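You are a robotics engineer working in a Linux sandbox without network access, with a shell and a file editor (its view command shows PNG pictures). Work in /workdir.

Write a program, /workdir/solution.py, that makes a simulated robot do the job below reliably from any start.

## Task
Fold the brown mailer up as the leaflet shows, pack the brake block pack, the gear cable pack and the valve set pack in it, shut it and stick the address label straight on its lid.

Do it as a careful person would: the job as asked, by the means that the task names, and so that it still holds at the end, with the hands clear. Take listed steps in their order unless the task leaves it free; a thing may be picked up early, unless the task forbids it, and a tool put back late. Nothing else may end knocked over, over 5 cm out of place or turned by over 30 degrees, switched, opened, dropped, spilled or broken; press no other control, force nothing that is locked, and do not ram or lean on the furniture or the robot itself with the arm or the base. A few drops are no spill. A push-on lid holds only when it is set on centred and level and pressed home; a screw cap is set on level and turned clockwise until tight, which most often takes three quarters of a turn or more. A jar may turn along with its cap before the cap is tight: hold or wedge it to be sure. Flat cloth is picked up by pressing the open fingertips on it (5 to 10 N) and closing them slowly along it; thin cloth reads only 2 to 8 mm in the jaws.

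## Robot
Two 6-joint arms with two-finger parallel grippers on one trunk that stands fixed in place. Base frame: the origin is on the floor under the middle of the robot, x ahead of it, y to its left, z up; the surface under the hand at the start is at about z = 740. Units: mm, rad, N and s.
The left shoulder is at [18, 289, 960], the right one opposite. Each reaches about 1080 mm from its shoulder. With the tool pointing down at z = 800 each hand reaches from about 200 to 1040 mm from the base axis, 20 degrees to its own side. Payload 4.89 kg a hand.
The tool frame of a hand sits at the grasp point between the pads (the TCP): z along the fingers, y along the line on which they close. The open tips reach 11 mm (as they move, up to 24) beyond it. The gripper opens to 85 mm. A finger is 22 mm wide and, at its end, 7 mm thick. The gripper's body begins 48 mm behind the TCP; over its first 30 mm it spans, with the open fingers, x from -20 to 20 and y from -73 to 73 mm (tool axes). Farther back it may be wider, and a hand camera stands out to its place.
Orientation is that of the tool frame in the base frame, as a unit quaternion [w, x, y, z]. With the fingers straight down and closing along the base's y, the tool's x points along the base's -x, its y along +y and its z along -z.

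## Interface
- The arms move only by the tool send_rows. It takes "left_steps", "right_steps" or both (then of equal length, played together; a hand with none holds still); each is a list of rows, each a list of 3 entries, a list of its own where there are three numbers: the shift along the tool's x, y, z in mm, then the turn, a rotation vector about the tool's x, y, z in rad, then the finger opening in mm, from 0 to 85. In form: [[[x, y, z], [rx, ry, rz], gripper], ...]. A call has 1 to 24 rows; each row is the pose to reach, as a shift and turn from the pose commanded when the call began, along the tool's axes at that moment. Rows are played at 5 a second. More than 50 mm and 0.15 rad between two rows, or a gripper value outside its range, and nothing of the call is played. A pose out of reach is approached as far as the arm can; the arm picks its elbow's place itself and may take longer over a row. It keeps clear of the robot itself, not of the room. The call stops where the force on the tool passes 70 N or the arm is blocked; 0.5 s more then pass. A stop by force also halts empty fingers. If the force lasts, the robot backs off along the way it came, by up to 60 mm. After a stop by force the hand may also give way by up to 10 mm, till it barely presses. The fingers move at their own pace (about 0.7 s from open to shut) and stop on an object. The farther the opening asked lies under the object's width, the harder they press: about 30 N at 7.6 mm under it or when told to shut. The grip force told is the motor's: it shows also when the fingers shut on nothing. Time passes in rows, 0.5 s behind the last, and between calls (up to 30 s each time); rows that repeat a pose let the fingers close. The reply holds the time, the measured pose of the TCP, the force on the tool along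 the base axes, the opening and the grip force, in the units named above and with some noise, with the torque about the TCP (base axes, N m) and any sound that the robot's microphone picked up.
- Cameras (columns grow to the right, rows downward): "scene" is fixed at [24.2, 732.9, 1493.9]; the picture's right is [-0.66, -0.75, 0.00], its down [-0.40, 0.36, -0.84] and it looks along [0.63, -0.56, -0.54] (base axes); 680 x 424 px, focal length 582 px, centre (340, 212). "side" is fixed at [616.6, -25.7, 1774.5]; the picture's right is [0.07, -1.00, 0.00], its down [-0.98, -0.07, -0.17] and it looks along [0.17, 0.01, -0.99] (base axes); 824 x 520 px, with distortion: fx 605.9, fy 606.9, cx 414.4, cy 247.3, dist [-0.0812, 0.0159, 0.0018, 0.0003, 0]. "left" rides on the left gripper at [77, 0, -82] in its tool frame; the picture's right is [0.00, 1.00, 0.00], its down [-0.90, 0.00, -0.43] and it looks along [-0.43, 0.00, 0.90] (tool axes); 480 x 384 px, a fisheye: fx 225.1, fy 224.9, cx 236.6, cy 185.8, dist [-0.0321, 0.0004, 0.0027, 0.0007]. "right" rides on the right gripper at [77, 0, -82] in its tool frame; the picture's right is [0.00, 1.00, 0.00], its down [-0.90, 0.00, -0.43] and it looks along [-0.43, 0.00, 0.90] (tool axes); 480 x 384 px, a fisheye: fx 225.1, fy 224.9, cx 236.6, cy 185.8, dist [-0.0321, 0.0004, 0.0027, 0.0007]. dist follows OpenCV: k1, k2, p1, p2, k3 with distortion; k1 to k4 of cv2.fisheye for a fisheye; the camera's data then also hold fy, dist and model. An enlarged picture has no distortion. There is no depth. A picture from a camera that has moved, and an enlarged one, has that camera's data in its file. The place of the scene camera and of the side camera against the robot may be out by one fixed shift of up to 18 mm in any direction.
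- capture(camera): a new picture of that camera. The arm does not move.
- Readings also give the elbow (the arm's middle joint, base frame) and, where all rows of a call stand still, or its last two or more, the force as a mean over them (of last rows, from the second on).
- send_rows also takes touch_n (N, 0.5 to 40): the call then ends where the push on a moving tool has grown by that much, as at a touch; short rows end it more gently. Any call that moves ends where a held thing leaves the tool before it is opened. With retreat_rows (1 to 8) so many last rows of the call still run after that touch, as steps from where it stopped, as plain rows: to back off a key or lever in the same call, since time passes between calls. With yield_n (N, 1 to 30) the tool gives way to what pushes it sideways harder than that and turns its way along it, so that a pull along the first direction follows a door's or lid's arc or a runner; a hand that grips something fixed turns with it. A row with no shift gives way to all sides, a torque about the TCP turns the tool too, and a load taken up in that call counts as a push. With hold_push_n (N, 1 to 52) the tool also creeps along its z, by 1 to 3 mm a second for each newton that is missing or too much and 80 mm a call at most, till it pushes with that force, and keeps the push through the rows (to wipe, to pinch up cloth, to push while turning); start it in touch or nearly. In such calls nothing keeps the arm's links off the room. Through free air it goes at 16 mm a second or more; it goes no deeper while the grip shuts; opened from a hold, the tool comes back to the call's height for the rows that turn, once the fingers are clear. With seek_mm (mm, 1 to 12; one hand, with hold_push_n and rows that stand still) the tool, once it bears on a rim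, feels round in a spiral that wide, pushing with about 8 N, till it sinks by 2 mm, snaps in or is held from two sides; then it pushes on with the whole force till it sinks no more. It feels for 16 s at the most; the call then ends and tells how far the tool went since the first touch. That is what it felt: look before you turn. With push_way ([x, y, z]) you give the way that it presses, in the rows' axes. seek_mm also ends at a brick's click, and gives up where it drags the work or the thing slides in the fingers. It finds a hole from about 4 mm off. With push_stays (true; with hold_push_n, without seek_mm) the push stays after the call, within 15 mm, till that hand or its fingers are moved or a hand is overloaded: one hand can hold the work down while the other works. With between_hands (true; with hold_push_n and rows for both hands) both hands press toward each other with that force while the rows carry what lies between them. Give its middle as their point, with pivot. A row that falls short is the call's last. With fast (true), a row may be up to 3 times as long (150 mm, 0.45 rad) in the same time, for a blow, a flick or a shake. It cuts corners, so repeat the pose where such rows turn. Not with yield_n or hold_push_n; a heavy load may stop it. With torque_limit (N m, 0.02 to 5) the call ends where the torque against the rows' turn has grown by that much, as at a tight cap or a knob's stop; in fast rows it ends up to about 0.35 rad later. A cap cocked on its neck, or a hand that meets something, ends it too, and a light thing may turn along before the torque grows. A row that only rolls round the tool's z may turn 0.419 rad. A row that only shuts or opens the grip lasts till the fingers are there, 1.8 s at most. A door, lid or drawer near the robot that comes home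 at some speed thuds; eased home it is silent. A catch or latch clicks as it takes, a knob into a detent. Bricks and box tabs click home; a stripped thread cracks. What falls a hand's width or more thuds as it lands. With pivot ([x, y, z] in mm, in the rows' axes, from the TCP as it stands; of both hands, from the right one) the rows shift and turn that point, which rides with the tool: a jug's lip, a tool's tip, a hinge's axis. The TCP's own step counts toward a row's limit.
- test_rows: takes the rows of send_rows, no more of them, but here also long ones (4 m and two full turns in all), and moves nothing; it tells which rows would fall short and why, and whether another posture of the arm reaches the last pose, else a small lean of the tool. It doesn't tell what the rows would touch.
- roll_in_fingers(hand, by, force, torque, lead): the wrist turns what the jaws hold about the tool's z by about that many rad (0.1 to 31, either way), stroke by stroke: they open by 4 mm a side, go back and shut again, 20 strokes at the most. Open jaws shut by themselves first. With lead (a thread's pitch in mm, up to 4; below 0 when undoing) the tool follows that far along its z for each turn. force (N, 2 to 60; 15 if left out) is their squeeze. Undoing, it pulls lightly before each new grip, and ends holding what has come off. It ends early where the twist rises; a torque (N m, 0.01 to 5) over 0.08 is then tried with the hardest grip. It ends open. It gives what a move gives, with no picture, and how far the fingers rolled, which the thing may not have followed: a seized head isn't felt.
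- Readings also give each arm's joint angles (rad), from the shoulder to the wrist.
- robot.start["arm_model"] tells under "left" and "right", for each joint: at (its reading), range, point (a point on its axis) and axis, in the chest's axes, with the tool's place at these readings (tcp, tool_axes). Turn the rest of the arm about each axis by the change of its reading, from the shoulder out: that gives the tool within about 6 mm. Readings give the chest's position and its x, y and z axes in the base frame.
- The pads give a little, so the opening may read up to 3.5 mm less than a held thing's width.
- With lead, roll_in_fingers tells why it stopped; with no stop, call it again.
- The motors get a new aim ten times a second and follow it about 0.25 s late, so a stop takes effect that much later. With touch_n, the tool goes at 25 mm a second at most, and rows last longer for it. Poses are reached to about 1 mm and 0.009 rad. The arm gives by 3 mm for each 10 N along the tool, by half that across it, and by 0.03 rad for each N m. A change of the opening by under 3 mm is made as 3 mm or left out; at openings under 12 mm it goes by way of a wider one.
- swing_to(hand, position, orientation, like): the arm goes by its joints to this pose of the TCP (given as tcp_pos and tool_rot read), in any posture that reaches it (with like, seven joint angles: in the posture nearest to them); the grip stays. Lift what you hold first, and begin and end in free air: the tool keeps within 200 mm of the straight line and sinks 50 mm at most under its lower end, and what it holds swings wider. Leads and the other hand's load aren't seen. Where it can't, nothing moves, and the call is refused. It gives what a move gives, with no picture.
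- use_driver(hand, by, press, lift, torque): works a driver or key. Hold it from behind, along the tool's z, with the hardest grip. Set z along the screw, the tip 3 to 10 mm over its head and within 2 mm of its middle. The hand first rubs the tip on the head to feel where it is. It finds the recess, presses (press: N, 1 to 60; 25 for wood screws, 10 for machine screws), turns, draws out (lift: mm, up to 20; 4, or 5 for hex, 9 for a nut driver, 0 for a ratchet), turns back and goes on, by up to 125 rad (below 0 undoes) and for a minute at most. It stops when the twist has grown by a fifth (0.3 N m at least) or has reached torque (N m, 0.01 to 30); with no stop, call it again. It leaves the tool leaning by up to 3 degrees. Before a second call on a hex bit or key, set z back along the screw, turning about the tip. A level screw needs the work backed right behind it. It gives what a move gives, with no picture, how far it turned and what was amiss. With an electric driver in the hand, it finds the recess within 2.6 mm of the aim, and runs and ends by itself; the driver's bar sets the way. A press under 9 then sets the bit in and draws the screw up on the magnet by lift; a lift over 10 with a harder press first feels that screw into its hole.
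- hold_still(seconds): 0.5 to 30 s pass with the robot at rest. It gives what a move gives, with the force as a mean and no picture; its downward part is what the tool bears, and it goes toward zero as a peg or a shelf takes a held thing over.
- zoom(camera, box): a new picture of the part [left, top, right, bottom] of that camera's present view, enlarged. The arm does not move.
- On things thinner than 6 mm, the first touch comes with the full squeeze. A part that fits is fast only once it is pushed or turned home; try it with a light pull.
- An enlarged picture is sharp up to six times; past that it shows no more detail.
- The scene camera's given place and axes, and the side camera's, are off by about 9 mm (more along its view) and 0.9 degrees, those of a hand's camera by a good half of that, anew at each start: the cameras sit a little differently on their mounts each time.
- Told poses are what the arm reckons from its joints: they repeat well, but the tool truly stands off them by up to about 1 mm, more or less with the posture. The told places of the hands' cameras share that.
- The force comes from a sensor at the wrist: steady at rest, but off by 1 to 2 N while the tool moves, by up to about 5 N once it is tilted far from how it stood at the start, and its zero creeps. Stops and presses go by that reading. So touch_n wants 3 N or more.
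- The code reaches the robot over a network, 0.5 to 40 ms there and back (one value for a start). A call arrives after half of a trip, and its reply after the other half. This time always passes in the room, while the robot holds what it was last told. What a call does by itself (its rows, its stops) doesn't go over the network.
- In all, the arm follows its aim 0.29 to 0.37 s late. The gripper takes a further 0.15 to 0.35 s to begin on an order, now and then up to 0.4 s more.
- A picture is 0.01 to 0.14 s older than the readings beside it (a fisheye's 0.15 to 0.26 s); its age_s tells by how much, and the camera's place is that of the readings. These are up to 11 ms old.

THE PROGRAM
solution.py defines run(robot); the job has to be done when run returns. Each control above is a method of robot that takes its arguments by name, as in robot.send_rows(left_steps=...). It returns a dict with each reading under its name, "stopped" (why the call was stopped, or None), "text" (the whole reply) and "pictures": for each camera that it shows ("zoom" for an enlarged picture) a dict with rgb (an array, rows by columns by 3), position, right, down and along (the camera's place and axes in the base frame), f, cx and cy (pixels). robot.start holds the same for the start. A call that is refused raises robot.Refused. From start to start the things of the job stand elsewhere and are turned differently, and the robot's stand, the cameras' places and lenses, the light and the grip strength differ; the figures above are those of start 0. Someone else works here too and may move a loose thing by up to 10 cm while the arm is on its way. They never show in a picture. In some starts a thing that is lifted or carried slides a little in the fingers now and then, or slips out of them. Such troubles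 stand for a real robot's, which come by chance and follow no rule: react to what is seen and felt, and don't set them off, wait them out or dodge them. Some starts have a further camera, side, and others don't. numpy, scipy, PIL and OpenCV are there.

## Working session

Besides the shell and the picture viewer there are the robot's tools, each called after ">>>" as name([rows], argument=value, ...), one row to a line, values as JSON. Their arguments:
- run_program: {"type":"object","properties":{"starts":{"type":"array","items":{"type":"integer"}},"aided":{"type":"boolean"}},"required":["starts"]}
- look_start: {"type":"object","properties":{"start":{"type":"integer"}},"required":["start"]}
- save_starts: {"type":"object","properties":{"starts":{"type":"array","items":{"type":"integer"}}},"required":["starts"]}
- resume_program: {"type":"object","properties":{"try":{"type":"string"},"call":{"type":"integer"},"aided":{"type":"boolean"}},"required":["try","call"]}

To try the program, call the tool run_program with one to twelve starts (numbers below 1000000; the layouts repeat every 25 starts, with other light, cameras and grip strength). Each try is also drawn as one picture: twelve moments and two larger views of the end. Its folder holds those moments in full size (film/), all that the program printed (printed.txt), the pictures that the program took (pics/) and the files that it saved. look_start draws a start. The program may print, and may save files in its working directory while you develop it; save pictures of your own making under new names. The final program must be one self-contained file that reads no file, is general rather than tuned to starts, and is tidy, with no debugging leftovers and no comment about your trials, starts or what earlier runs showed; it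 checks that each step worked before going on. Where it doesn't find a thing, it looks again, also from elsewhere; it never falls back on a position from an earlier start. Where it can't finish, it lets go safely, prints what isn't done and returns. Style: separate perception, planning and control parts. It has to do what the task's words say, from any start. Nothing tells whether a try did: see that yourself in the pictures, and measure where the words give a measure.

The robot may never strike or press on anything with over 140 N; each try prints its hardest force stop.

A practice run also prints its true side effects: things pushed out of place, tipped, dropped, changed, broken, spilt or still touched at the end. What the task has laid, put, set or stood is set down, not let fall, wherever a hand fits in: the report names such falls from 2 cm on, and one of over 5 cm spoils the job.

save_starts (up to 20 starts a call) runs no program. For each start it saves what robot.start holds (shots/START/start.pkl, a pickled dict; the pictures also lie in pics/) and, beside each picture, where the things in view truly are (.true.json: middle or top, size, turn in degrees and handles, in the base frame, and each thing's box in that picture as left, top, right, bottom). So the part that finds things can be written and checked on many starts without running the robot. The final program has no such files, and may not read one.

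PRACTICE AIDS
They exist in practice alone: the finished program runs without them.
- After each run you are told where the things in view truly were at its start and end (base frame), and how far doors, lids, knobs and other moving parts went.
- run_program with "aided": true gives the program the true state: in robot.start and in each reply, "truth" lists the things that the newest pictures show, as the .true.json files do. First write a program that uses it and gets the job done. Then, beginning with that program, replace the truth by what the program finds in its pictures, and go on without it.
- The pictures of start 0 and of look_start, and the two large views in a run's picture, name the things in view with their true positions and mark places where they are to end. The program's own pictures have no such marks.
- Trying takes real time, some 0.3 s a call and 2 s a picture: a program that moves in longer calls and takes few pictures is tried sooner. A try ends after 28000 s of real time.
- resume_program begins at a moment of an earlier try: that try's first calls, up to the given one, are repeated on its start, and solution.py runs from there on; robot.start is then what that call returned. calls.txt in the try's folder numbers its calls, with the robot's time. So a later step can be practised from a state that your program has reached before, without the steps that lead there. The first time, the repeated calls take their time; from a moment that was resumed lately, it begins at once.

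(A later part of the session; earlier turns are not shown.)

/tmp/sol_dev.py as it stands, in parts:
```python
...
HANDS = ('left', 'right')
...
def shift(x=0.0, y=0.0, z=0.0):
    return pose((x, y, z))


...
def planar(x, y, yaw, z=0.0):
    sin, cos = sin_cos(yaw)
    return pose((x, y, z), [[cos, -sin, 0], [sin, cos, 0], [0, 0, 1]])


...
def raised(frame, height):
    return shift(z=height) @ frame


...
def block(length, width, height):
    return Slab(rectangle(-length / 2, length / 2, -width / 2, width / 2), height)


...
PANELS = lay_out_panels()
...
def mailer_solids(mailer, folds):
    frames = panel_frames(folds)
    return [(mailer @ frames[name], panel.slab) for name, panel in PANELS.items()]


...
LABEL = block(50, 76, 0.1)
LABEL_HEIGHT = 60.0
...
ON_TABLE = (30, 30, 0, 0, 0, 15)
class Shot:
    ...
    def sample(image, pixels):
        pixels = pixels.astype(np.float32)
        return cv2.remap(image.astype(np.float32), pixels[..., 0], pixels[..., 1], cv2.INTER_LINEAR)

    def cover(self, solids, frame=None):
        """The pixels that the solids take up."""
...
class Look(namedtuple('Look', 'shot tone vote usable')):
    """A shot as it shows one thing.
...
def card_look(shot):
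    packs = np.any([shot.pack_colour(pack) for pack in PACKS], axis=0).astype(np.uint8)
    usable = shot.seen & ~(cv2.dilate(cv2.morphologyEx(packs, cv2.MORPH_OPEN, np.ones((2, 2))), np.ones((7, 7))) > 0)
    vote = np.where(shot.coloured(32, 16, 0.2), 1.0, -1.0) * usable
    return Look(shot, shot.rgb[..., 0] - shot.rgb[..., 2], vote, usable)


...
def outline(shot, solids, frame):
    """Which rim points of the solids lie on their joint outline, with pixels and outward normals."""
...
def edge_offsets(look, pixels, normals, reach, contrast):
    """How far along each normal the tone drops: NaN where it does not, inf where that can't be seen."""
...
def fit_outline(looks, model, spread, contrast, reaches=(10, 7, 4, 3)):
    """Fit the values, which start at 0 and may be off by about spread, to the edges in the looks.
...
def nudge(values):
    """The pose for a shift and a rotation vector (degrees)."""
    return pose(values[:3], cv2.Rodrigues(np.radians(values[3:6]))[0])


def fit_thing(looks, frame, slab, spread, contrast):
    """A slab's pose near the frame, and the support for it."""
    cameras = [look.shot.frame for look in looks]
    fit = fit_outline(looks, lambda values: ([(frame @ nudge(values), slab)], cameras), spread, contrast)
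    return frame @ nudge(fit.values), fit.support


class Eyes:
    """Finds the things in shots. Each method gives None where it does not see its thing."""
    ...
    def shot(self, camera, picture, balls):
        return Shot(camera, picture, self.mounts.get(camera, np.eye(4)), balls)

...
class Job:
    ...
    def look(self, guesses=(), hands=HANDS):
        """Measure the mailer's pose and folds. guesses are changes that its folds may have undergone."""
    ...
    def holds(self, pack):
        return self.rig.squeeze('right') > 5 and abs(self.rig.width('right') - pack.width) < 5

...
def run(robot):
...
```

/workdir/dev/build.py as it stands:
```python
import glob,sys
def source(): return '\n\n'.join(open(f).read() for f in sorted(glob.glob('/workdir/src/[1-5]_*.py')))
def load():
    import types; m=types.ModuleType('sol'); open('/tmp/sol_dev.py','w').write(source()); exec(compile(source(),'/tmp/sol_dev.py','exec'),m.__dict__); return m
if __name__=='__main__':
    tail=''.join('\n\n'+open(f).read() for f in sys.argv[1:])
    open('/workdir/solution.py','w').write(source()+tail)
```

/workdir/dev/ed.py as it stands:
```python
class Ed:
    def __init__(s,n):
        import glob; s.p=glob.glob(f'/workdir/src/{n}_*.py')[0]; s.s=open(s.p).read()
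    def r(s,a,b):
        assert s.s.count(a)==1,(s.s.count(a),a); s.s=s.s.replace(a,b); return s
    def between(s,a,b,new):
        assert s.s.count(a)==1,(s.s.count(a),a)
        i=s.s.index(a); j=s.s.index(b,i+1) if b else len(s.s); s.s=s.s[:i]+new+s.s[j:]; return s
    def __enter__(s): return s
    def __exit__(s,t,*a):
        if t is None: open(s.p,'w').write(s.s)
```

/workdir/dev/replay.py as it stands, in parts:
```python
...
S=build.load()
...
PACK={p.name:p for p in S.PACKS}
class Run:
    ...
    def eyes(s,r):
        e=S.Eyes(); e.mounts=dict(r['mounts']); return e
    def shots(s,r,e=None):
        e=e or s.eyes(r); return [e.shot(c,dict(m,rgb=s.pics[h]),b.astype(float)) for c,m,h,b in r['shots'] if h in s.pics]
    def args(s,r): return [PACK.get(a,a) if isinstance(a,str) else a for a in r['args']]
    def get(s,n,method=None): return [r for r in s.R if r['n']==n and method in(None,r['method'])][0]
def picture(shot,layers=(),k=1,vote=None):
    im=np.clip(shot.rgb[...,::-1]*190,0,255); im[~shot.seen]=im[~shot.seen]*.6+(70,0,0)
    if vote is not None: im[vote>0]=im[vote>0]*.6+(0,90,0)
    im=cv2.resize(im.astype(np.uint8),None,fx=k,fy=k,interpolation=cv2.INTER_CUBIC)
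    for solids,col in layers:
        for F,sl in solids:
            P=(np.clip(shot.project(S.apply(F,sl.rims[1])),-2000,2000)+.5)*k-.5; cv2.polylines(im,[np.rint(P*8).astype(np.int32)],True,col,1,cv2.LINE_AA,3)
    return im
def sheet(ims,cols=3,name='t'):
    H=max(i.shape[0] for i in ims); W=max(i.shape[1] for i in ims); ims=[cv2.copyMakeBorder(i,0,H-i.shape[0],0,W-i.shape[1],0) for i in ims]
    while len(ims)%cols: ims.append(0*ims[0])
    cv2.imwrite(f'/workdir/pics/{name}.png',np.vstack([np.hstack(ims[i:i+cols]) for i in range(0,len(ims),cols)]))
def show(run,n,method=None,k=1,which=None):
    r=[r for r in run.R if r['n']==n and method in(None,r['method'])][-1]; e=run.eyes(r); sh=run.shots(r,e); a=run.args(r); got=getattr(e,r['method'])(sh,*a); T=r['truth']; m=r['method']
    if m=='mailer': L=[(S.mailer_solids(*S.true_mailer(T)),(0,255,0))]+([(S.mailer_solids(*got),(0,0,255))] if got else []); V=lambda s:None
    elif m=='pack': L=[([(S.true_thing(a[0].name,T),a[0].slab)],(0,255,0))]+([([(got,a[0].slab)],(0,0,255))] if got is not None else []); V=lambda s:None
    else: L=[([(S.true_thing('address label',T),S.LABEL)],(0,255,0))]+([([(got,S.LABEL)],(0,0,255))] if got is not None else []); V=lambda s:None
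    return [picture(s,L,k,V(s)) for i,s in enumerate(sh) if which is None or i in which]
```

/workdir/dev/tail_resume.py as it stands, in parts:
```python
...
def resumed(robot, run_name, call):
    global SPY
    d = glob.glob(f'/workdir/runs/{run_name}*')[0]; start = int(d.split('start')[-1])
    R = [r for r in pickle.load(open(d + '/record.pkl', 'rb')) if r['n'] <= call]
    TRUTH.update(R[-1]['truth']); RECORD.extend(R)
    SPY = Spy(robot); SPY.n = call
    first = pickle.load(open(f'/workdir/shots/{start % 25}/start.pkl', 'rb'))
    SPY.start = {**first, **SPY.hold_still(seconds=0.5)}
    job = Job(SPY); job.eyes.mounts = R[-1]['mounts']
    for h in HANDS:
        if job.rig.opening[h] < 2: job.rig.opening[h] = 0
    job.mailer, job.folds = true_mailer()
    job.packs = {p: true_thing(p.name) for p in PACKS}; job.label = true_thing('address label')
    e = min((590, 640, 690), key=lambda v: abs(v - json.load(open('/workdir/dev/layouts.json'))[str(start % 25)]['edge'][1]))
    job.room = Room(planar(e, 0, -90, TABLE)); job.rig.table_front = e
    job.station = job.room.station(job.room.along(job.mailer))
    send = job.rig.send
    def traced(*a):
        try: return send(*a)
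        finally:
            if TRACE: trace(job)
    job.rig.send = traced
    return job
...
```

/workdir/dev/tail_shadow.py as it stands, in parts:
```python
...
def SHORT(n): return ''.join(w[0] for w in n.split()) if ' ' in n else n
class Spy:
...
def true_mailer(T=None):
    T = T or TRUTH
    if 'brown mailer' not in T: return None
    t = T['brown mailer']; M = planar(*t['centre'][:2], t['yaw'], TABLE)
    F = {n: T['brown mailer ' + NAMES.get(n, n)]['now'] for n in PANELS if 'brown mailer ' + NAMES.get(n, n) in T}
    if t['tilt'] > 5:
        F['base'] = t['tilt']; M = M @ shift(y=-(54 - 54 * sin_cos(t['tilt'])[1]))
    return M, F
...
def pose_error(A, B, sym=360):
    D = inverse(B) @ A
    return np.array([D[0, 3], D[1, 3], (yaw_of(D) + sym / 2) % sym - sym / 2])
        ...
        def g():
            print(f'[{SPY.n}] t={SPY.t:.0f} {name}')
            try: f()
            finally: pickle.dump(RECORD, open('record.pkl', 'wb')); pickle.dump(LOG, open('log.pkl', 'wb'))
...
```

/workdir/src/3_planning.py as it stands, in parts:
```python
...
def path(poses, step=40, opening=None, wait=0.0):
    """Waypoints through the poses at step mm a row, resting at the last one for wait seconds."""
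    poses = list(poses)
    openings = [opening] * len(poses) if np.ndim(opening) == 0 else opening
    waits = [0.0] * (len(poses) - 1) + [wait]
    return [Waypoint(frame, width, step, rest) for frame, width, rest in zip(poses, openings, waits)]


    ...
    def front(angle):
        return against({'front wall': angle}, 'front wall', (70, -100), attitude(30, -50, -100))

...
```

>>> run_program(starts=[5,9,12], aided=true)

```text
start 5: the program ran to its end; ended at 862 s after 395 calls; force stops 0; side effects: none; picture: runs/081_start5/film.png
truly, at the start (base frame, mm): brown mailer middle [709.0, 27.0, 741.0], turned -100.0 degrees; brake block pack middle [703.0, -271.0, 749.0], turned -157.0 degrees; brown mailer inside top [713.0, 27.0, 743.0], turned -100.0 degrees; gear cable pack middle [833.0, -318.0, 748.0], turned -115.0 degrees; valve set pack middle [857.0, -177.0, 748.0], turned -11.0 degrees; address label middle [660.0, 330.0, 800.0], turned -100.0 degrees; brown mailer left front ear middle [647.0, 153.0, 741.0], turned to -0.0 degrees (shut 90.0, open 0.0); brown mailer front wall middle [627.0, 41.0, 741.0], turned to 0.0 degrees (shut 90.0, open 0.0); brown mailer right inner wall middle [678.0, -158.0, 741.0], turned to 0.0 degrees (shut 90.0, open 0.0); brown mailer right wall top middle [683.0, -126.0, 741.0], turned to 0.0 degrees (shut 90.0, open 0.0); brown mailer left outer wall middle [729.0, 149.0, 741.0], turned to -0.0 degrees (shut 90.0, open 0.0); brown mailer left wall top middle [735.0, 181.0, 741.0], turned to 0.0 degrees (shut 90.0, open 0.0); brown mailer right front ear middle [609.0, -71.0, 741.0], turned to -0.0 degrees (shut 90.0, open 0.0); brown mailer right outer wall middle [689.0, -94.0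, 741.0], turned to -0.0 degrees (shut 90.0, open 0.0); brown mailer left inner wall middle [740.0, 213.0, 741.0], turned to 0.0 degrees (shut 90.0, open 0.0); label stand middle [691.0, 325.0, 770.0], turned -100.0 degrees
truly, at the end (base frame, mm): brown mailer middle [651.0, 19.0, 741.0], turned -89.0 degrees; brake block pack middle [656.0, 66.0, 752.0], turned -179.0 degrees; brown mailer inside top [655.0, 19.0, 743.0], turned -89.0 degrees; gear cable pack middle [656.0, -27.0, 751.0], turned -179.0 degrees; valve set pack middle [657.0, 22.0, 751.0], turned 1.0 degrees; address label middle [651.0, 1.0, 800.0], turned -90.0 degrees; label stand middle [691.0, 325.0, 770.0], turned -100.0 degrees; brown mailer left wall top middle [650.0, 109.0, 801.0], turned to 85.1 degrees (shut 90.0, open 0.0); brown mailer right wall top middle [652.0, -71.0, 800.0], turned to 91.3 degrees (shut 90.0, open 0.0); brown mailer left outer wall middle [650.0, 112.0, 771.0], turned to 89.5 degrees (shut 90.0, open 0.0); brown mailer right outer wall middle [652.0, -75.0, 771.0], turned to 89.5 degrees (shut 90.0, open 0.0); brown mailer right front ear middle [621.0, -72.0, 770.0], turned to 89.5 degrees (shut 90.0, open 0.0); brown mailer left front ear middle [620.0, 109.0, 770.0], turned to 89.5 degrees (shut 90.0, open 0.0); brown mailer left lid wing middle [651.0, 101.0, 777.0], turned to 89.8 degrees (shut 90.0, open 0.0); brown mailer right lid wing middle [653.0, -63.0, 777.0], turned to 89.0 degrees (shut 90.0, open 0.0); brown mailer left inner wall middle [650.0, 105.0, 772.0], turned to 94.1 degrees (shut 90.0, open 0.0)
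truly, parts that move: brown mailer left front ear turns from 90 (shut) to 0 (open) degrees: -0 at the start, -75.5 to 155.2 on the way, 89.5 at the end; brown mailer front wall turns from 90 (shut) to 0 (open) degrees: 0 at the start, 0 to 160.2 on the way, 89.3 at the end; brown mailer right inner wall turns from 90 (shut) to 0 (open) degrees: 0 at the start, -0.1 to 103.8 on the way, 88 at the end; brown mailer right wall top turns from 90 (shut) to 0 (open) degrees: 0 at the start, -0.1 to 99 on the way, 91.3 at the end; brown mailer left outer wall turns from 90 (shut) to 0 (open) degrees: -0 at the start, -0 to 90.4 on the way, 89.5 at the end; brown mailer left wall top turns from 90 (shut) to 0 (open) degrees: 0 at the start, -0.8 to 99.5 on the way, 85.1 at the end; brown mailer right front ear turns from 90 (shut) to 0 (open) degrees: -0 at the start, -75.5 to 156.3 on the way, 89.5 at the end; brown mailer right outer wall turns from 90 (shut) to 0 (open) degrees: -0 at the start, -0 to 90.4 on the way, 89.5 at the end
[0] t=0 find the things
[36] t=59 bring the mailer to the edge of the table
[99] t=140 fold the front wall
  [112] mailer  (0.1 0.2 0.2)  | true bw=27 
  [127] mailer  (-0.2 -1.0 0.3)  | true fw=92 lfe=-41 rfe=-41 
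[127] t=212 fold the back wall
  [140] mailer  (0.3 -0.5 0.3)  | true bw=40 
  [157] mailer  (-0.2 -1.3 0.2)  | true bw=88 lid=-0 lbe=-20 rbe=-20 
[157] t=290 fold the ears
  [173] mailer  (0.1 -0.7 -0.2) rfe=82/89 | true rfe=89 rbe=84 
  [189] mailer  (-1.2 -0.8 -0.2) rfe=82/89 lfe=82/88 | true lfe=88 lbe=83 
[189] t=382 fold the side walls
  [213] mailer  (-0.7 -0.4 -0.1) fw=81/90 rfe=82/89 lfe=82/88 | true bw=87 fw=90 row=30 
  [229] mailer  (-0.5 -1.0 -0.3) fw=80/90 lfe=81/88 | true rfe=90 rbe=89 row=90 rwt=89 riw=90 
  [235] BAD mailer NONE  
  [242] mailer  (-0.3 -0.3 -0.5) fw=83/90 | true bw=88 fw=90 low=29 
  [248] BAD mailer NONE  
  [258] mailer  (0.7 -1.1 0.4)  | true lfe=90 lbe=90 low=90 lwt=85 liw=94 
[258] t=564 put the packs in
[319] t=663 fold the wings and the tuck
  [331] mailer  (0.9 -0.6 0.3) rw=95/88 | true rw=88 
  [343] mailer  (0.4 -0.6 -0.4) rw=95/88 | true lw=90 
  [359] mailer  (0.7 -0.1 -0.4) rw=95/88 | true lid=21 tuck=46 
[359] t=775 shut the lid
  [375] mailer  (1.0 -0.3 -0.3)  | true lid=91 tuck=88 
[375] t=815 stick the label on
  [393] mailer  (1.1 -0.2 -0.5)  | true lid=92 
The mailer is folded, packed, shut and labelled.
[395] t=862 end

start 9: the program ran to its end; ended at 908 s after 400 calls; force stops 0; side effects: none; picture: runs/081_start9/film.png
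truly, at the start (base frame, mm): brown mailer middle [823.0, -62.0, 741.0], turned 43.0 degrees; brake block pack middle [675.0, -411.0, 749.0], turned 109.0 degrees; brown mailer inside top [820.0, -59.0, 743.0], turned 43.0 degrees; gear cable pack middle [856.0, -453.0, 748.0], turned 120.0 degrees; valve set pack middle [779.0, -285.0, 748.0], turned 165.0 degrees; address label middle [783.0, 275.0, 800.0], turned -90.0 degrees; brown mailer tuck flap middle [657.0, 117.0, 741.0], turned to -0.0 degrees (shut 90.0, open 0.0); brown mailer left inner wall middle [685.0, -190.0, 741.0], turned to 0.0 degrees (shut 90.0, open 0.0); brown mailer left lid wing middle [634.0, -11.0, 741.0], turned to 0.0 degrees (shut 90.0, open 0.0); brown mailer lid middle [711.0, 59.0, 741.0], turned to -0.0 degrees (shut 90.0, open 0.0); brown mailer left front ear middle [795.0, -200.0, 741.0], turned to -0.0 degrees (shut 90.0, open 0.0); brown mailer left wall top middle [709.0, -168.0, 741.0], turned to 0.0 degrees (shut 90.0, open 0.0); brown mailer left outer wall middle [733.0, -146.0, 741.0], turned to -0.0 degrees (shut 90.0, open 0.0); brown mailer right lid wing middle [786.0, 130.0, 741.0], turned to 0.0 degrees (shut 90.0, open 0.0); label stand middle [815.0, 275.0, 770.0], turned -90.0 degrees; brown mailer back wall middle [766.0, -1.0, 741.0], turned to -0.0 degrees (shut 90.0, open 0.0)
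truly, at the end (base frame, mm): brown mailer middle [655.0, -1.0, 741.0], turned -90.0 degrees; brake block pack middle [662.0, 48.0, 752.0], turned -179.0 degrees; brown mailer inside top [659.0, -1.0, 743.0], turned -90.0 degrees; gear cable pack middle [661.0, -44.0, 751.0], turned -180.0 degrees; valve set pack middle [662.0, 4.0, 751.0], turned -179.0 degrees; address label middle [655.0, -18.0, 800.0], turned -90.0 degrees; brown mailer right wall top middle [655.0, -91.0, 801.0], turned to 90.4 degrees (shut 90.0, open 0.0); brown mailer left wall top middle [654.0, 90.0, 801.0], turned to 81.4 degrees (shut 90.0, open 0.0); brown mailer right outer wall middle [655.0, -94.0, 771.0], turned to 89.5 degrees (shut 90.0, open 0.0); brown mailer right front ear middle [624.0, -91.0, 770.0], turned to 89.5 degrees (shut 90.0, open 0.0); brown mailer left outer wall middle [654.0, 93.0, 771.0], turned to 89.6 degrees (shut 90.0, open 0.0); brown mailer left front ear middle [624.0, 89.0, 770.0], turned to 89.5 degrees (shut 90.0, open 0.0); brown mailer right lid wing middle [656.0, -83.0, 777.0], turned to 89.0 degrees (shut 90.0, open 0.0); brown mailer right inner wall middle [655.0, -87.0, 771.0], turned to 88.9 degrees (shut 90.0, open 0.0); brown mailer left lid wing middle [655.0, 82.0, 777.0], turned to 89.0 degrees (shut 90.0, open 0.0); brown mailer left inner wall middle [654.0, 86.0, 773.0], turned to 97.8 degrees (shut 90.0, open 0.0)
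truly, parts that move: brown mailer tuck flap turns from 90 (shut) to 0 (open) degrees: -0 at the start, -0.4 to 116.6 on the way, 88.1 at the end; brown mailer left inner wall turns from 90 (shut) to 0 (open) degrees: 0 at the start, 0 to 100.7 on the way, 97.8 at the end; brown mailer left lid wing turns from 90 (shut) to 0 (open) degrees: 0 at the start, 0 to 156.2 on the way, 89 at the end; brown mailer lid turns from 90 (shut) to 0 (open) degrees: -0 at the start, -2.8 to 91.5 on the way, 91.5 at the end; brown mailer left front ear turns from 90 (shut) to 0 (open) degrees: -0 at the start, -75.8 to 155.2 on the way, 89.5 at the end; brown mailer left wall top turns from 90 (shut) to 0 (open) degrees: 0 at the start, -0.8 to 99.6 on the way, 81.4 at the end; brown mailer left outer wall turns from 90 (shut) to 0 (open) degrees: -0 at the start, -0.1 to 90.4 on the way, 89.6 at the end; brown mailer right lid wing turns from 90 (shut) to 0 (open) degrees: 0 at the start, 0 to 155.7 on the way, 89 at the end
[0] t=0 find the things
[36] t=60 bring the mailer to the edge of the table
[99] t=174 fold the front wall
  [113] mailer  (-0.7 1.5 0.1)  | true bw=27 
  [128] mailer  (-0.7 1.2 0.3)  | true fw=92 lfe=-41 rfe=-41 
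[128] t=249 fold the back wall
  [141] mailer  (-0.7 0.5 -0.2)  | true bw=40 
  [158] mailer  (-0.2 -0.0 -0.3)  | true bw=88 lid=-0 lbe=-21 rbe=-21 
[158] t=329 fold the ears
  [174] mailer  (-0.9 0.0 0.5)  | true rfe=88 rbe=84 
  [190] mailer  (-0.5 -0.1 0.5) rfe=82/88 lfe=81/88 | true lfe=88 lbe=83 
[190] t=422 fold the side walls
  [214] mailer  (-1.0 0.9 -0.2) fw=81/90 rfe=81/88 lfe=81/88 | true bw=86 fw=90 row=30 
  [230] mailer  (-1.1 0.1 0.6) fw=82/90 lfe=81/88 | true rfe=90 rbe=90 row=90 rwt=90 riw=89 
  [244] mailer  (-0.4 0.9 -0.1) lfe=81/88 | true bw=88 fw=90 low=30 
  [260] mailer  (0.3 0.1 0.7)  | true lfe=90 lbe=89 low=90 lwt=81 liw=98 
[260] t=602 put the packs in
[325] t=709 fold the wings and the tuck
  [337] mailer  (0.2 1.0 0.2)  | true rw=88 
  [349] mailer  (0.2 0.5 0.3)  | true lw=89 
  [365] mailer  (0.2 -0.1 0.2)  | true lid=22 tuck=45 
[365] t=821 shut the lid
  [380] mailer  (0.7 0.4 0.2)  | true lid=91 tuck=88 
[380] t=860 stick the label on
  [398] mailer  (-0.1 0.0 0.3)  | true lid=92 
The mailer is folded, packed, shut and labelled.
[400] t=908 end

start 12: the program ran to its end; ended at 977 s after 441 calls; force stops 0; side effects: none; picture: runs/081_start12/film.png
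truly, at the start (base frame, mm): brown mailer middle [869.0, 8.0, 741.0], turned 67.0 degrees; brake block pack middle [756.0, -323.0, 749.0], turned -103.0 degrees; brown mailer inside top [865.0, 9.0, 743.0], turned 67.0 degrees; gear cable pack middle [922.0, -305.0, 748.0], turned 122.0 degrees; valve set pack middle [1005.0, -124.0, 748.0], turned 116.0 degrees; address label middle [781.0, 348.0, 800.0], turned -98.0 degrees; brown mailer tuck flap middle [645.0, 105.0, 741.0], turned to -0.0 degrees (shut 90.0, open 0.0); brown mailer right lid wing middle [758.0, 169.0, 741.0], turned to 0.0 degrees (shut 90.0, open 0.0); brown mailer lid middle [717.0, 73.0, 741.0], turned to -0.0 degrees (shut 90.0, open 0.0); label stand middle [812.0, 344.0, 770.0], turned -98.0 degrees; brown mailer right back ear middle [839.0, 145.0, 741.0], turned to 0.0 degrees (shut 90.0, open 0.0); brown mailer back wall middle [792.0, 41.0, 741.0], turned to -0.0 degrees (shut 90.0, open 0.0); brown mailer left lid wing middle [675.0, -21.0, 741.0], turned to 0.0 degrees (shut 90.0, open 0.0); brown mailer left inner wall middle [794.0, -165.0, 741.0], turned to 0.0 degrees (shut 90.0, open 0.0); brown mailer left wall top middle [807.0, -135.0, 741.0], turned to 0.0 degrees (shut 90.0, open 0.0); brown mailer left back ear middle [748.0, -64.0, 741.0], turned to 0.0 degrees (shut 90.0, open 0.0)
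truly, at the end (base frame, mm): brown mailer middle [737.0, 22.0, 741.0], turned -91.0 degrees; brake block pack middle [748.0, 71.0, 752.0], turned 178.0 degrees; brown mailer inside top [741.0, 22.0, 743.0], turned -91.0 degrees; gear cable pack middle [745.0, -21.0, 751.0], turned 178.0 degrees; valve set pack middle [745.0, 28.0, 751.0], turned 178.0 degrees; address label middle [734.0, 3.0, 800.0], turned -91.0 degrees; brown mailer left wall top middle [740.0, 112.0, 801.0], turned to 86.3 degrees (shut 90.0, open 0.0); brown mailer right wall top middle [735.0, -68.0, 801.0], turned to 89.4 degrees (shut 90.0, open 0.0); label stand middle [812.0, 344.0, 770.0], turned -98.0 degrees; brown mailer left outer wall middle [740.0, 115.0, 771.0], turned to 89.5 degrees (shut 90.0, open 0.0); brown mailer left front ear middle [709.0, 113.0, 770.0], turned to 89.5 degrees (shut 90.0, open 0.0); brown mailer right outer wall middle [735.0, -72.0, 771.0], turned to 89.5 degrees (shut 90.0, open 0.0); brown mailer right front ear middle [705.0, -68.0, 770.0], turned to 89.5 degrees (shut 90.0, open 0.0); brown mailer left lid wing middle [740.0, 104.0, 777.0], turned to 89.8 degrees (shut 90.0, open 0.0); brown mailer left inner wall middle [740.0, 108.0, 772.0], turned to 92.9 degrees (shut 90.0, open 0.0); brown mailer right lid wing middle [736.0, -60.0, 777.0], turned to 89.7 degrees (shut 90.0, open 0.0)
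truly, parts that move: brown mailer tuck flap turns from 90 (shut) to 0 (open) degrees: -0 at the start, -1.6 to 115.2 on the way, 88 at the end; brown mailer right lid wing turns from 90 (shut) to 0 (open) degrees: 0 at the start, 0 to 157.9 on the way, 89.7 at the end; brown mailer lid turns from 90 (shut) to 0 (open) degrees: -0 at the start, -1.8 to 91.5 on the way, 91.5 at the end; brown mailer right back ear turns from 90 (shut) to 0 (open) degrees: 0 at the start, -22.4 to 146.4 on the way, 89.5 at the end; brown mailer back wall turns from 90 (shut) to 0 (open) degrees: -0 at the start, -0.1 to 147.6 on the way, 91 at the end; brown mailer left lid wing turns from 90 (shut) to 0 (open) degrees: 0 at the start, 0 to 158 on the way, 89.8 at the end; brown mailer left inner wall turns from 90 (shut) to 0 (open) degrees: 0 at the start, 0 to 98.3 on the way, 92.9 at the end; brown mailer left wall top turns from 90 (shut) to 0 (open) degrees: 0 at the start, -0.8 to 99.5 on the way, 86.3 at the end
[0] t=0 find the things
[36] t=68 bring the mailer to the edge of the table
[127] t=210 fold the front wall
  [140] mailer  (0.7 0.4 -0.1)  | true bw=28 
  [155] mailer  (0.7 -0.6 0.1)  | true fw=92 lfe=-40 rfe=-40 
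[155] t=284 fold the back wall
  [168] mailer  (1.0 -0.6 0.2)  | true bw=40 
  [185] mailer  (0.9 -0.7 -0.0)  | true bw=88 lid=-0 lbe=-20 rbe=-20 
[185] t=364 fold the ears
  [201] mailer  (0.4 -0.5 -0.2) rfe=82/88 | true rfe=88 rbe=84 
  [217] mailer  (0.5 -0.4 -0.2) rfe=82/88 lfe=82/89 | true lfe=89 lbe=85 
[217] t=459 fold the side walls
  [241] mailer  (0.4 -0.5 0.0) fw=82/90 rfe=82/88 lfe=82/89 | true bw=87 fw=90 row=29 
  [257] mailer  (1.1 0.0 0.0) fw=82/90 lfe=82/89 | true rfe=90 rbe=90 row=90 rwt=85 riw=94 
  [271] mailer  (1.0 0.3 0.1) lfe=82/89 | true bw=88 fw=90 low=30 
  [288] mailer  (1.6 -0.3 -0.3)  | true lfe=90 lbe=89 low=90 lwt=86 liw=93 
[288] t=641 put the packs in
  [297] BAD mailer  (1.3 -4.1 -0.6)  
  [307] BAD mailer NONE  
  [326] BAD mailer  (1.7 -4.5 -0.7)  
  [355] BAD mailer  (1.7 -4.6 -0.5)  
[365] t=772 fold the wings and the tuck
  [377] mailer  (0.7 -1.1 -0.1)  | true rw=90 
  [389] mailer  (1.1 -1.0 -0.2)  | true lw=90 
  [405] mailer  (1.5 -1.9 -0.5)  | true lid=21 tuck=45 
[405] t=885 shut the lid
  [421] mailer  (1.2 -1.7 -0.3)  | true lid=91 tuck=88 
[421] t=929 stick the label on
  [424] BAD label_on_stand  (-0.6 9.5 0.8) 
  [439] mailer  (1.4 -0.6 -0.6)  | true lid=92 
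The mailer is folded, packed, shut and labelled.
[441] t=976 end
```

```bash
cd /workdir; cat > dev/t7.py <<'E'
import sys; sys.path.insert(0,'/workdir/dev')
from replay import *
a=Run('081_start5'); b=Run('081_start12')
ims=show(a,235)+show(b,307)+show(b,297)+show(b,326)
sheet(ims,3)
E
python3 dev/t7.py
```

```text
(no output)
```

View /workdir/pics/t.png

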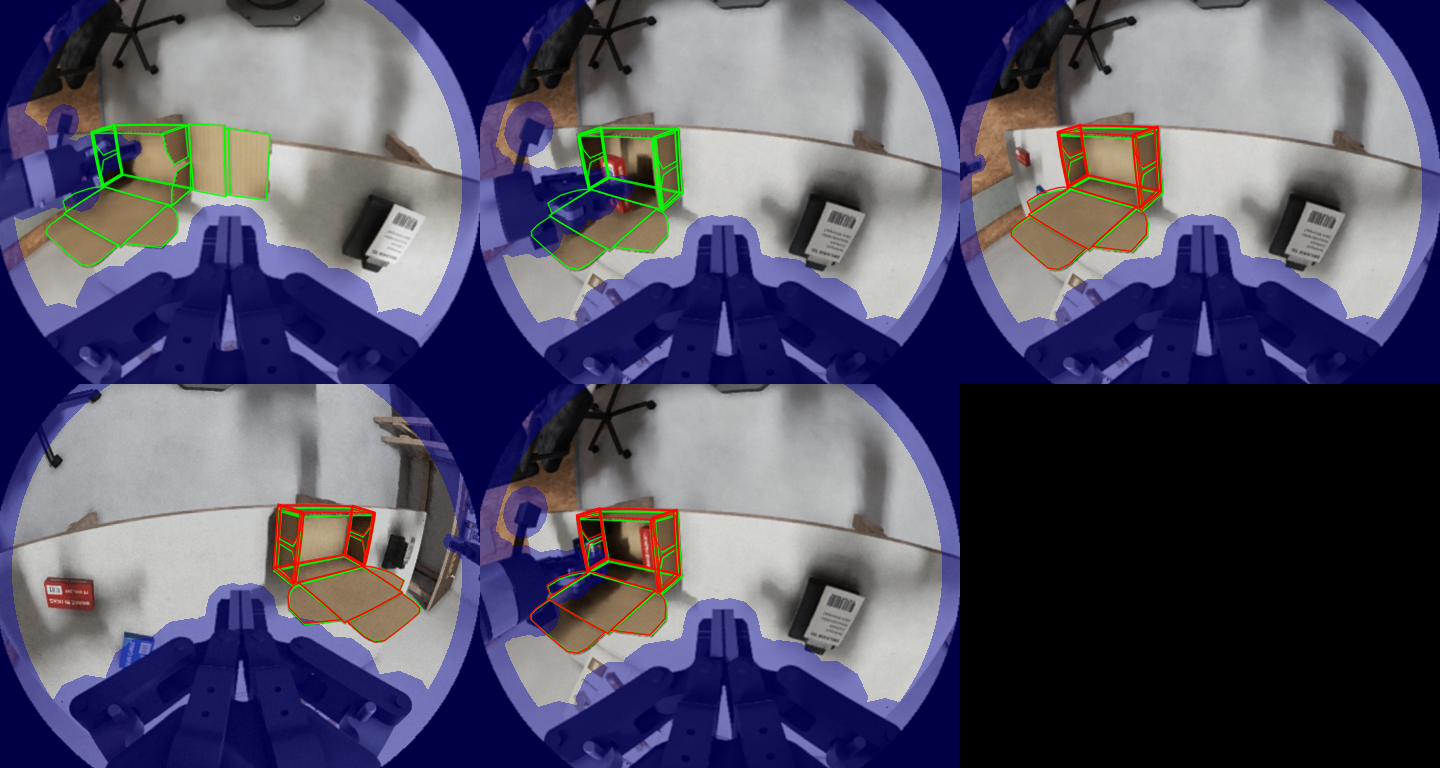

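```bash
cd /workdir; cat > dev/t7.py <<'E'
import sys; sys.path.insert(0,'/workdir/dev')
from replay import *
def marks(run,n,k=3,which=0,box=None):
    r=run.get(n,'mailer'); e=run.eyes(r); sh=run.shots(r,e)[which]; near,G,loose=run.args(r); look=S.card_look(sh)
    M,F=S.true_mailer(r['truth']); print(n,{S.SHORT(a):round(b) for a,b in G[0].items()},S.pose_error(near,M))
    sol=S.mailer_solids(M,F); i,px,nm=S.outline(sh,sol,sh.frame); off=S.edge_offsets(look,px,nm,4,.6)
    im=picture(sh,(),k)
    for p,q,o in zip(px,nm,off):
        c=(255,0,0) if np.isinf(o) else (0,0,255) if np.isnan(o) else (0,255,0) if abs(o)<1.5 else (0,255,255)
        cv2.circle(im,tuple(np.rint((p+(q*o if np.isfinite(o) else 0)+.5)*k).astype(int).tolist()),2,c,-1)
    print(' nan',np.isnan(off).sum(),'inf',np.isinf(off).sum(),'ok',(np.abs(off)<1.5).sum(),'of',len(off))
    fit=S.fit_outline([look],lambda v:(S.mailer_solids(near@S.nudge(v),G[0]),[sh.frame]),S.ON_TABLE,.6); print(' rigid',fit.support,fit.values)
    c=np.rint(px.mean(0)*k).astype(int); x=np.clip(c[0]-340,0,im.shape[1]-680); y=c[1]-270
    return im[y:y+540,x:x+680]
a=Run('081_start5'); b=Run('081_start12')
sheet([marks(a,235),marks(b,307),marks(b,297),marks(b,297,which=1)],2)
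E
python3 dev/t7.py
```

```text
235 {'base': 0, 'bw': 88, 'fw': 80, 'lfe': 81, 'rfe': 90, 'lid': -1, 'lbe': 84, 'rbe': 90, 'row': 89, 'rwt': 87, 'riw': 93} [-3.51 -1.03  0.66]
 nan 84 inf 117 ok 147 of 360
 rigid 0.5886792452830188 [ 4.21  0.6   0.    0.    0.   -0.5 ]
307 {'base': 0, 'bw': 89, 'fw': 90, 'lfe': 90, 'rfe': 90, 'lid': 0, 'lbe': 89, 'rbe': 90, 'row': 90, 'rwt': 89, 'riw': 90, 'low': 90, 'lwt': 86, 'liw': 93, 'tuck': 0, 'rw': 0, 'lw': 0} [0. 0. 0.]
 nan 81 inf 81 ok 119 of 322
 rigid 0.5020408163265306 [ 1.53 -0.19  0.    0.    0.   -0.59]
297 {'base': 0, 'bw': 90, 'fw': 88, 'lfe': 89, 'rfe': 90, 'lid': -2, 'lbe': 90, 'rbe': 90, 'row': 90, 'rwt': 87, 'riw': 93, 'low': 87, 'lwt': 86, 'liw': 93} [ 1.03 -0.01 -0.03]
 nan 65 inf 9 ok 208 of 322
 rigid 0.6750788643533123 [0.83 0.3  0.   0.   0.   0.24]
297 {'base': 0, 'bw': 90, 'fw': 88, 'lfe': 89, 'rfe': 90, 'lid': -2, 'lbe': 90, 'rbe': 90, 'row': 90, 'rwt': 87, 'riw': 93, 'low': 87, 'lwt': 86, 'liw': 93} [ 1.03 -0.01 -0.03]
 nan 68 inf 14 ok 195 of 327
 rigid 0.6984126984126984 [ 0.16 -2.54  0.    0.    0.   -1.1 ]
```

View /workdir/pics/t.png

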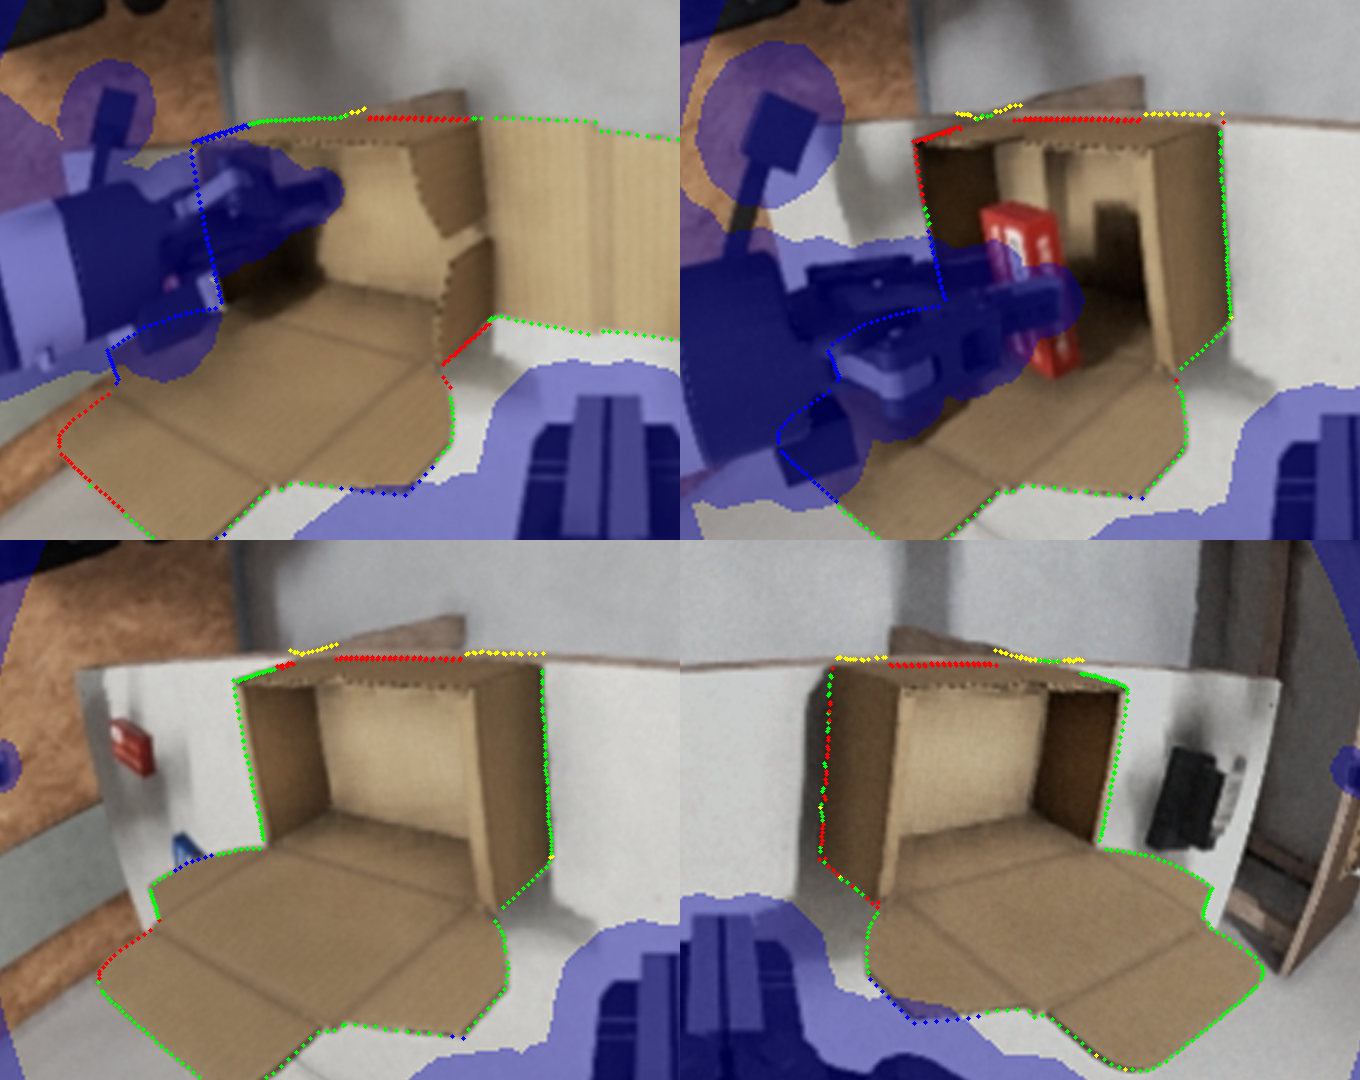

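```bash
cd /workdir; cat dev/t8.py | cut -c1-200; cat > dev/t7b.py <<'E'
import sys; sys.path.insert(0,'/workdir/dev')
from replay import *
ims=[]
for name in ('081_start12','081_start5','081_start9','077_start7'):
    b=Run(name); r=[r for r in b.R if r['method']=='label_on_stand'][-1]
    im=show(b,r['n'],'label_on_stand',3)[0]; ims.append(im[230:830,420:1020])
sheet(ims,2)
E
python3 dev/t7b.py
```

```text
"""Replay all recorded calls of some methods; list the misses."""
import sys; sys.path.insert(0,'/workdir/dev')
from replay import *
methods=sys.argv[1].split(',')
for name in sys.argv[2:]:
  for d in sorted(glob.glob(f'/workdir/runs/{name}*')):
    try: run=Run(d.split('/')[-1])
    except Exception as x: continue
    out=[]; E=[]
    for r in run.R:
        m=r['method']
        if m not in methods: continue
        e=run.eyes(r); sh=run.shots(r,e); a=run.args(r)
        if len(sh)<len(r['shots']) and not sh: continue
        got=getattr(e,m)(sh,*a); T=r['truth']
        if got is None: out.append(f"{r['n']}:{m[:7]}{a[0].name[:3] if m=='pack' else ''} NONE"); continue
        if m=='mailer':
            M,F=S.true_mailer(T); er=S.pose_error(got[0],M); df={S.SHORT(n):(round(got[1].get(n,0)),round(F.get(n,0))) for n in a[2] if abs(got[1].get(n,0)-F.get(n,0))>12 and a[2][n]>5}
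            if max(abs(er[:2]))>4 or abs(er[2])>2 or df: out.append(f"{r['n']}:{S.fmt(er)}{df}")
        else:
            er=S.pose_error(got,S.true_thing(a[0].name if m=='pack' else 'address label',T),180 if m=='pack' else 360)
            if max(abs(er[:2]))>5 or abs(er[2])>5: out.append(f"{r['n']}:{m[:7]}{a[0].name[:3] if m=='pack' else ''}{S.fmt(er)}")
        E.append(er)
    print(d.split('/')[-1],len(E),np.abs(E).mean(0) if E else '',out,flush=True)
```

View /workdir/pics/t.png

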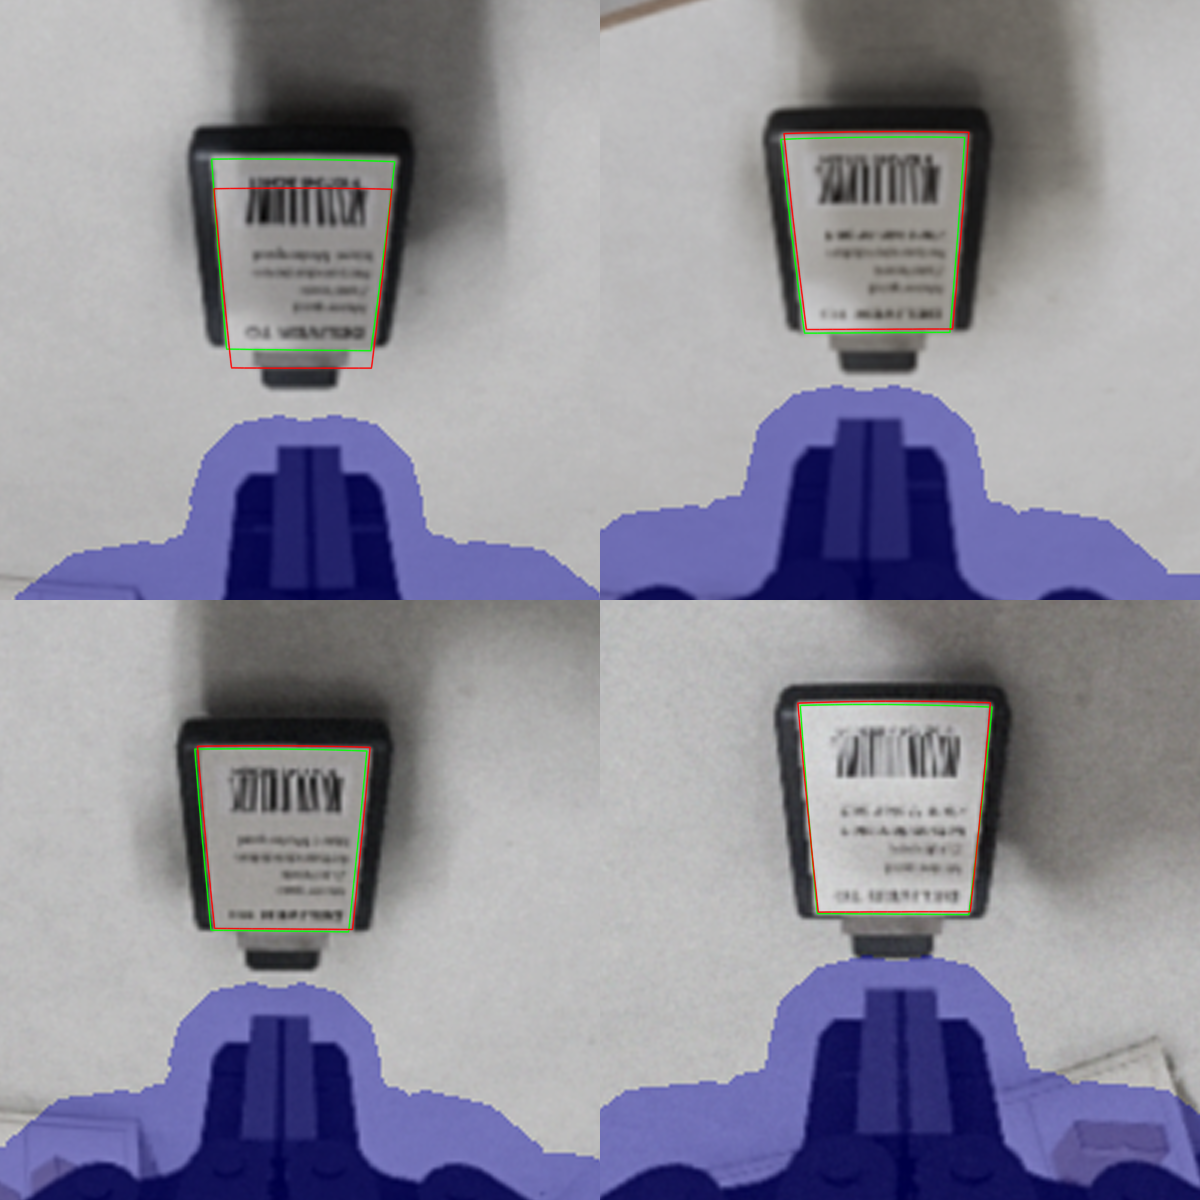

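```bash
cd /workdir; export OMP_NUM_THREADS=1; (python3 dev/t8.py mailer 081 077_start7 070_start1 064_start4 > /tmp/base.txt 2>&1 &) ; sleep 3; cat > /tmp/e.py <<'E'
import sys; sys.path.insert(0,'/workdir/dev')
from ed import Ed
with Ed(2) as e:
    e.r('''def card_look(shot):
''','''def card_look(shot, wood=()):
    """wood are solids as brown as the card, at which no edges are sought."""
''')
    e.r('''    return Look(shot, shot.rgb[..., 0] - shot.rgb[..., 2], vote, usable)''','''    return Look(shot, shot.rgb[..., 0] - shot.rgb[..., 2], vote, usable & ~shot.cover(wood))''')
    e.r('''    offsets[look.shot.sample(look.usable, line).min(axis=1) < 0.99] = np.inf
''','''    alike = np.isnan(offsets) & (look.shot.sample(look.vote, line).min(axis=1) > 0.5)
    offsets[alike | (look.shot.sample(look.usable, line).min(axis=1) < 0.99)] = np.inf
''')
    e.r('''        self.mounts = {}

''','''        self.mounts = {}
        self.wood = []

''')
    e.r("looks = [card_look(shot) for shot in shots]\n        cameras","looks = [card_look(shot, self.wood) for shot in shots]\n        cameras")
    e.r('''        frame, support = fit_thing([look], raised(frame, LABEL_HEIGHT), LABEL, ON_TABLE, 0.3)
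''','''        # The print has edges too, so the fit is begun from several places.
        fits = [fit_thing([look], frame @ shift(0, y, LABEL_HEIGHT), LABEL, ON_TABLE, 0.3) for y in (0, -8, 8)]
        frame, support = max(fits, key=lambda fit: fit[1])
''')
with Ed(3) as e:
    e.r("path([front(87)], 5","path([front(85)], 5")
with Ed(5) as e:
    e.r('''        self.rig.table_front = min(left[0], right[0])
''','''        self.rig.table_front = min(left[0], right[0])
        self.eyes.wood = table_face(self.room.edge)
''')
    e.r('''        loose = {name: 4 for name in PANELS if 'wall' in name or 'ear' in name or name in ('lid', 'tuck')
                 if abs(self.folds.get(name, 0)) > 10}
''','''        loose = dict.fromkeys(springy(self.folds), 4)
''')
with Ed(1) as e:
    e.r('''def mailer_solids(''','''def springy(folds):
    """The creases that have been bent, or stand up, and that no closed side wall holds."""
    bent = {name for name, angle in folds.items() if abs(angle) > 10 and name != 'base'}
    bent |= {'lid'} if 'back wall' in bent else set()
    closed = [side for side in HANDS if folds.get(f'{side} outer wall', 0) > 80]
    held = {name for name in bent for side in closed if name.startswith(side) and 'wing' not in name}
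    return sorted(bent - held - ({'front wall', 'back wall'} if closed else set()))


def mailer_solids(''')
    e.r('''

def tip_length(''','''

def table_face(edge):
    """The front face of the table's top, as solids, from a frame on its edge."""
    return [(edge @ shift(z=-28), block(1000, 4, 28))]


def tip_length(''')
E
python3 /tmp/e.py
python3 - <<'E'
s=open('/workdir/dev/replay.py').read()
s=s.replace("e=S.Eyes(); e.mounts=dict(r['mounts']); return e","""e=S.Eyes(); e.mounts=dict(r['mounts'])
        import json; x=min((590,640,690),key=lambda v:abs(v-json.load(open('/workdir/dev/layouts.json'))[str(int(s.dir.split('start')[-1])%25)]['edge'][1]))
        e.wood=S.table_face(S.planar(x,0,-90,740)); return e""")
s=s.replace("    def args(s,r): return [PACK.get(a,a) if isinstance(a,str) else a for a in r['args']]","""    def args(s,r):
        A=[PACK.get(a,a) if isinstance(a,str) else a for a in r['args']]
        if r['method']=='mailer':
            last=[g for g in A[1] if not g['base']][-1]; A[2]={**dict.fromkeys(S.springy(last),4),**{k:v for k,v in A[2].items() if v>5}}
            if last.get('right outer wall',0)>80: A[1]=[{**g,'front wall':89,'back wall':89} for g in A[1]]
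        return A""")
open('/workdir/dev/replay.py','w').write(s)
s=open('/workdir/dev/tail_resume.py').read()
s=s.replace("job.rig.table_front = e","job.rig.table_front = e; job.eyes.wood = table_face(job.room.edge)")
open('/workdir/dev/tail_resume.py','w').write(s)
E
python3 dev/t8.py mailer,label_on_stand 081 077_start7 070_start1 064_start4; echo; cat /tmp/base.txt
```

```text
081_start12 46 [0.94 0.77 0.32] []
081_start5 39 [0.65 1.   0.3 ] ['248:mailer NONE', '349:mailer NONE']
081_start9 47 [0.54 0.83 0.33] []
077_start7 41 [0.83 0.9  0.32] ['160:mailer NONE', '200:mailer NONE']
070_start1 42 [0.95 0.74 0.31] []
070_start12 17 [0.64 0.86 0.37] ['28:label_o(-0.4 -11.1 1.0)', '199:mailer NONE']
064_start4 48 [0.75 0.98 0.36] []

081_start12 43 [0.88 0.97 0.28] ['297:(1.3 -4.1 -0.6){}', '307:mailer NONE', '326:(1.7 -4.5 -0.7){}', '355:(1.7 -4.6 -0.5){}']
081_start5 37 [0.68 0.64 0.32] ['235:mailer NONE', '248:mailer NONE']
081_start9 45 [0.5  0.45 0.23] []
077_start7 41 [0.91 0.48 0.23] []
070_start1 40 [0.9  0.45 0.27] []
070_start12 16 [0.63 0.23 0.34] ['199:mailer NONE']
```

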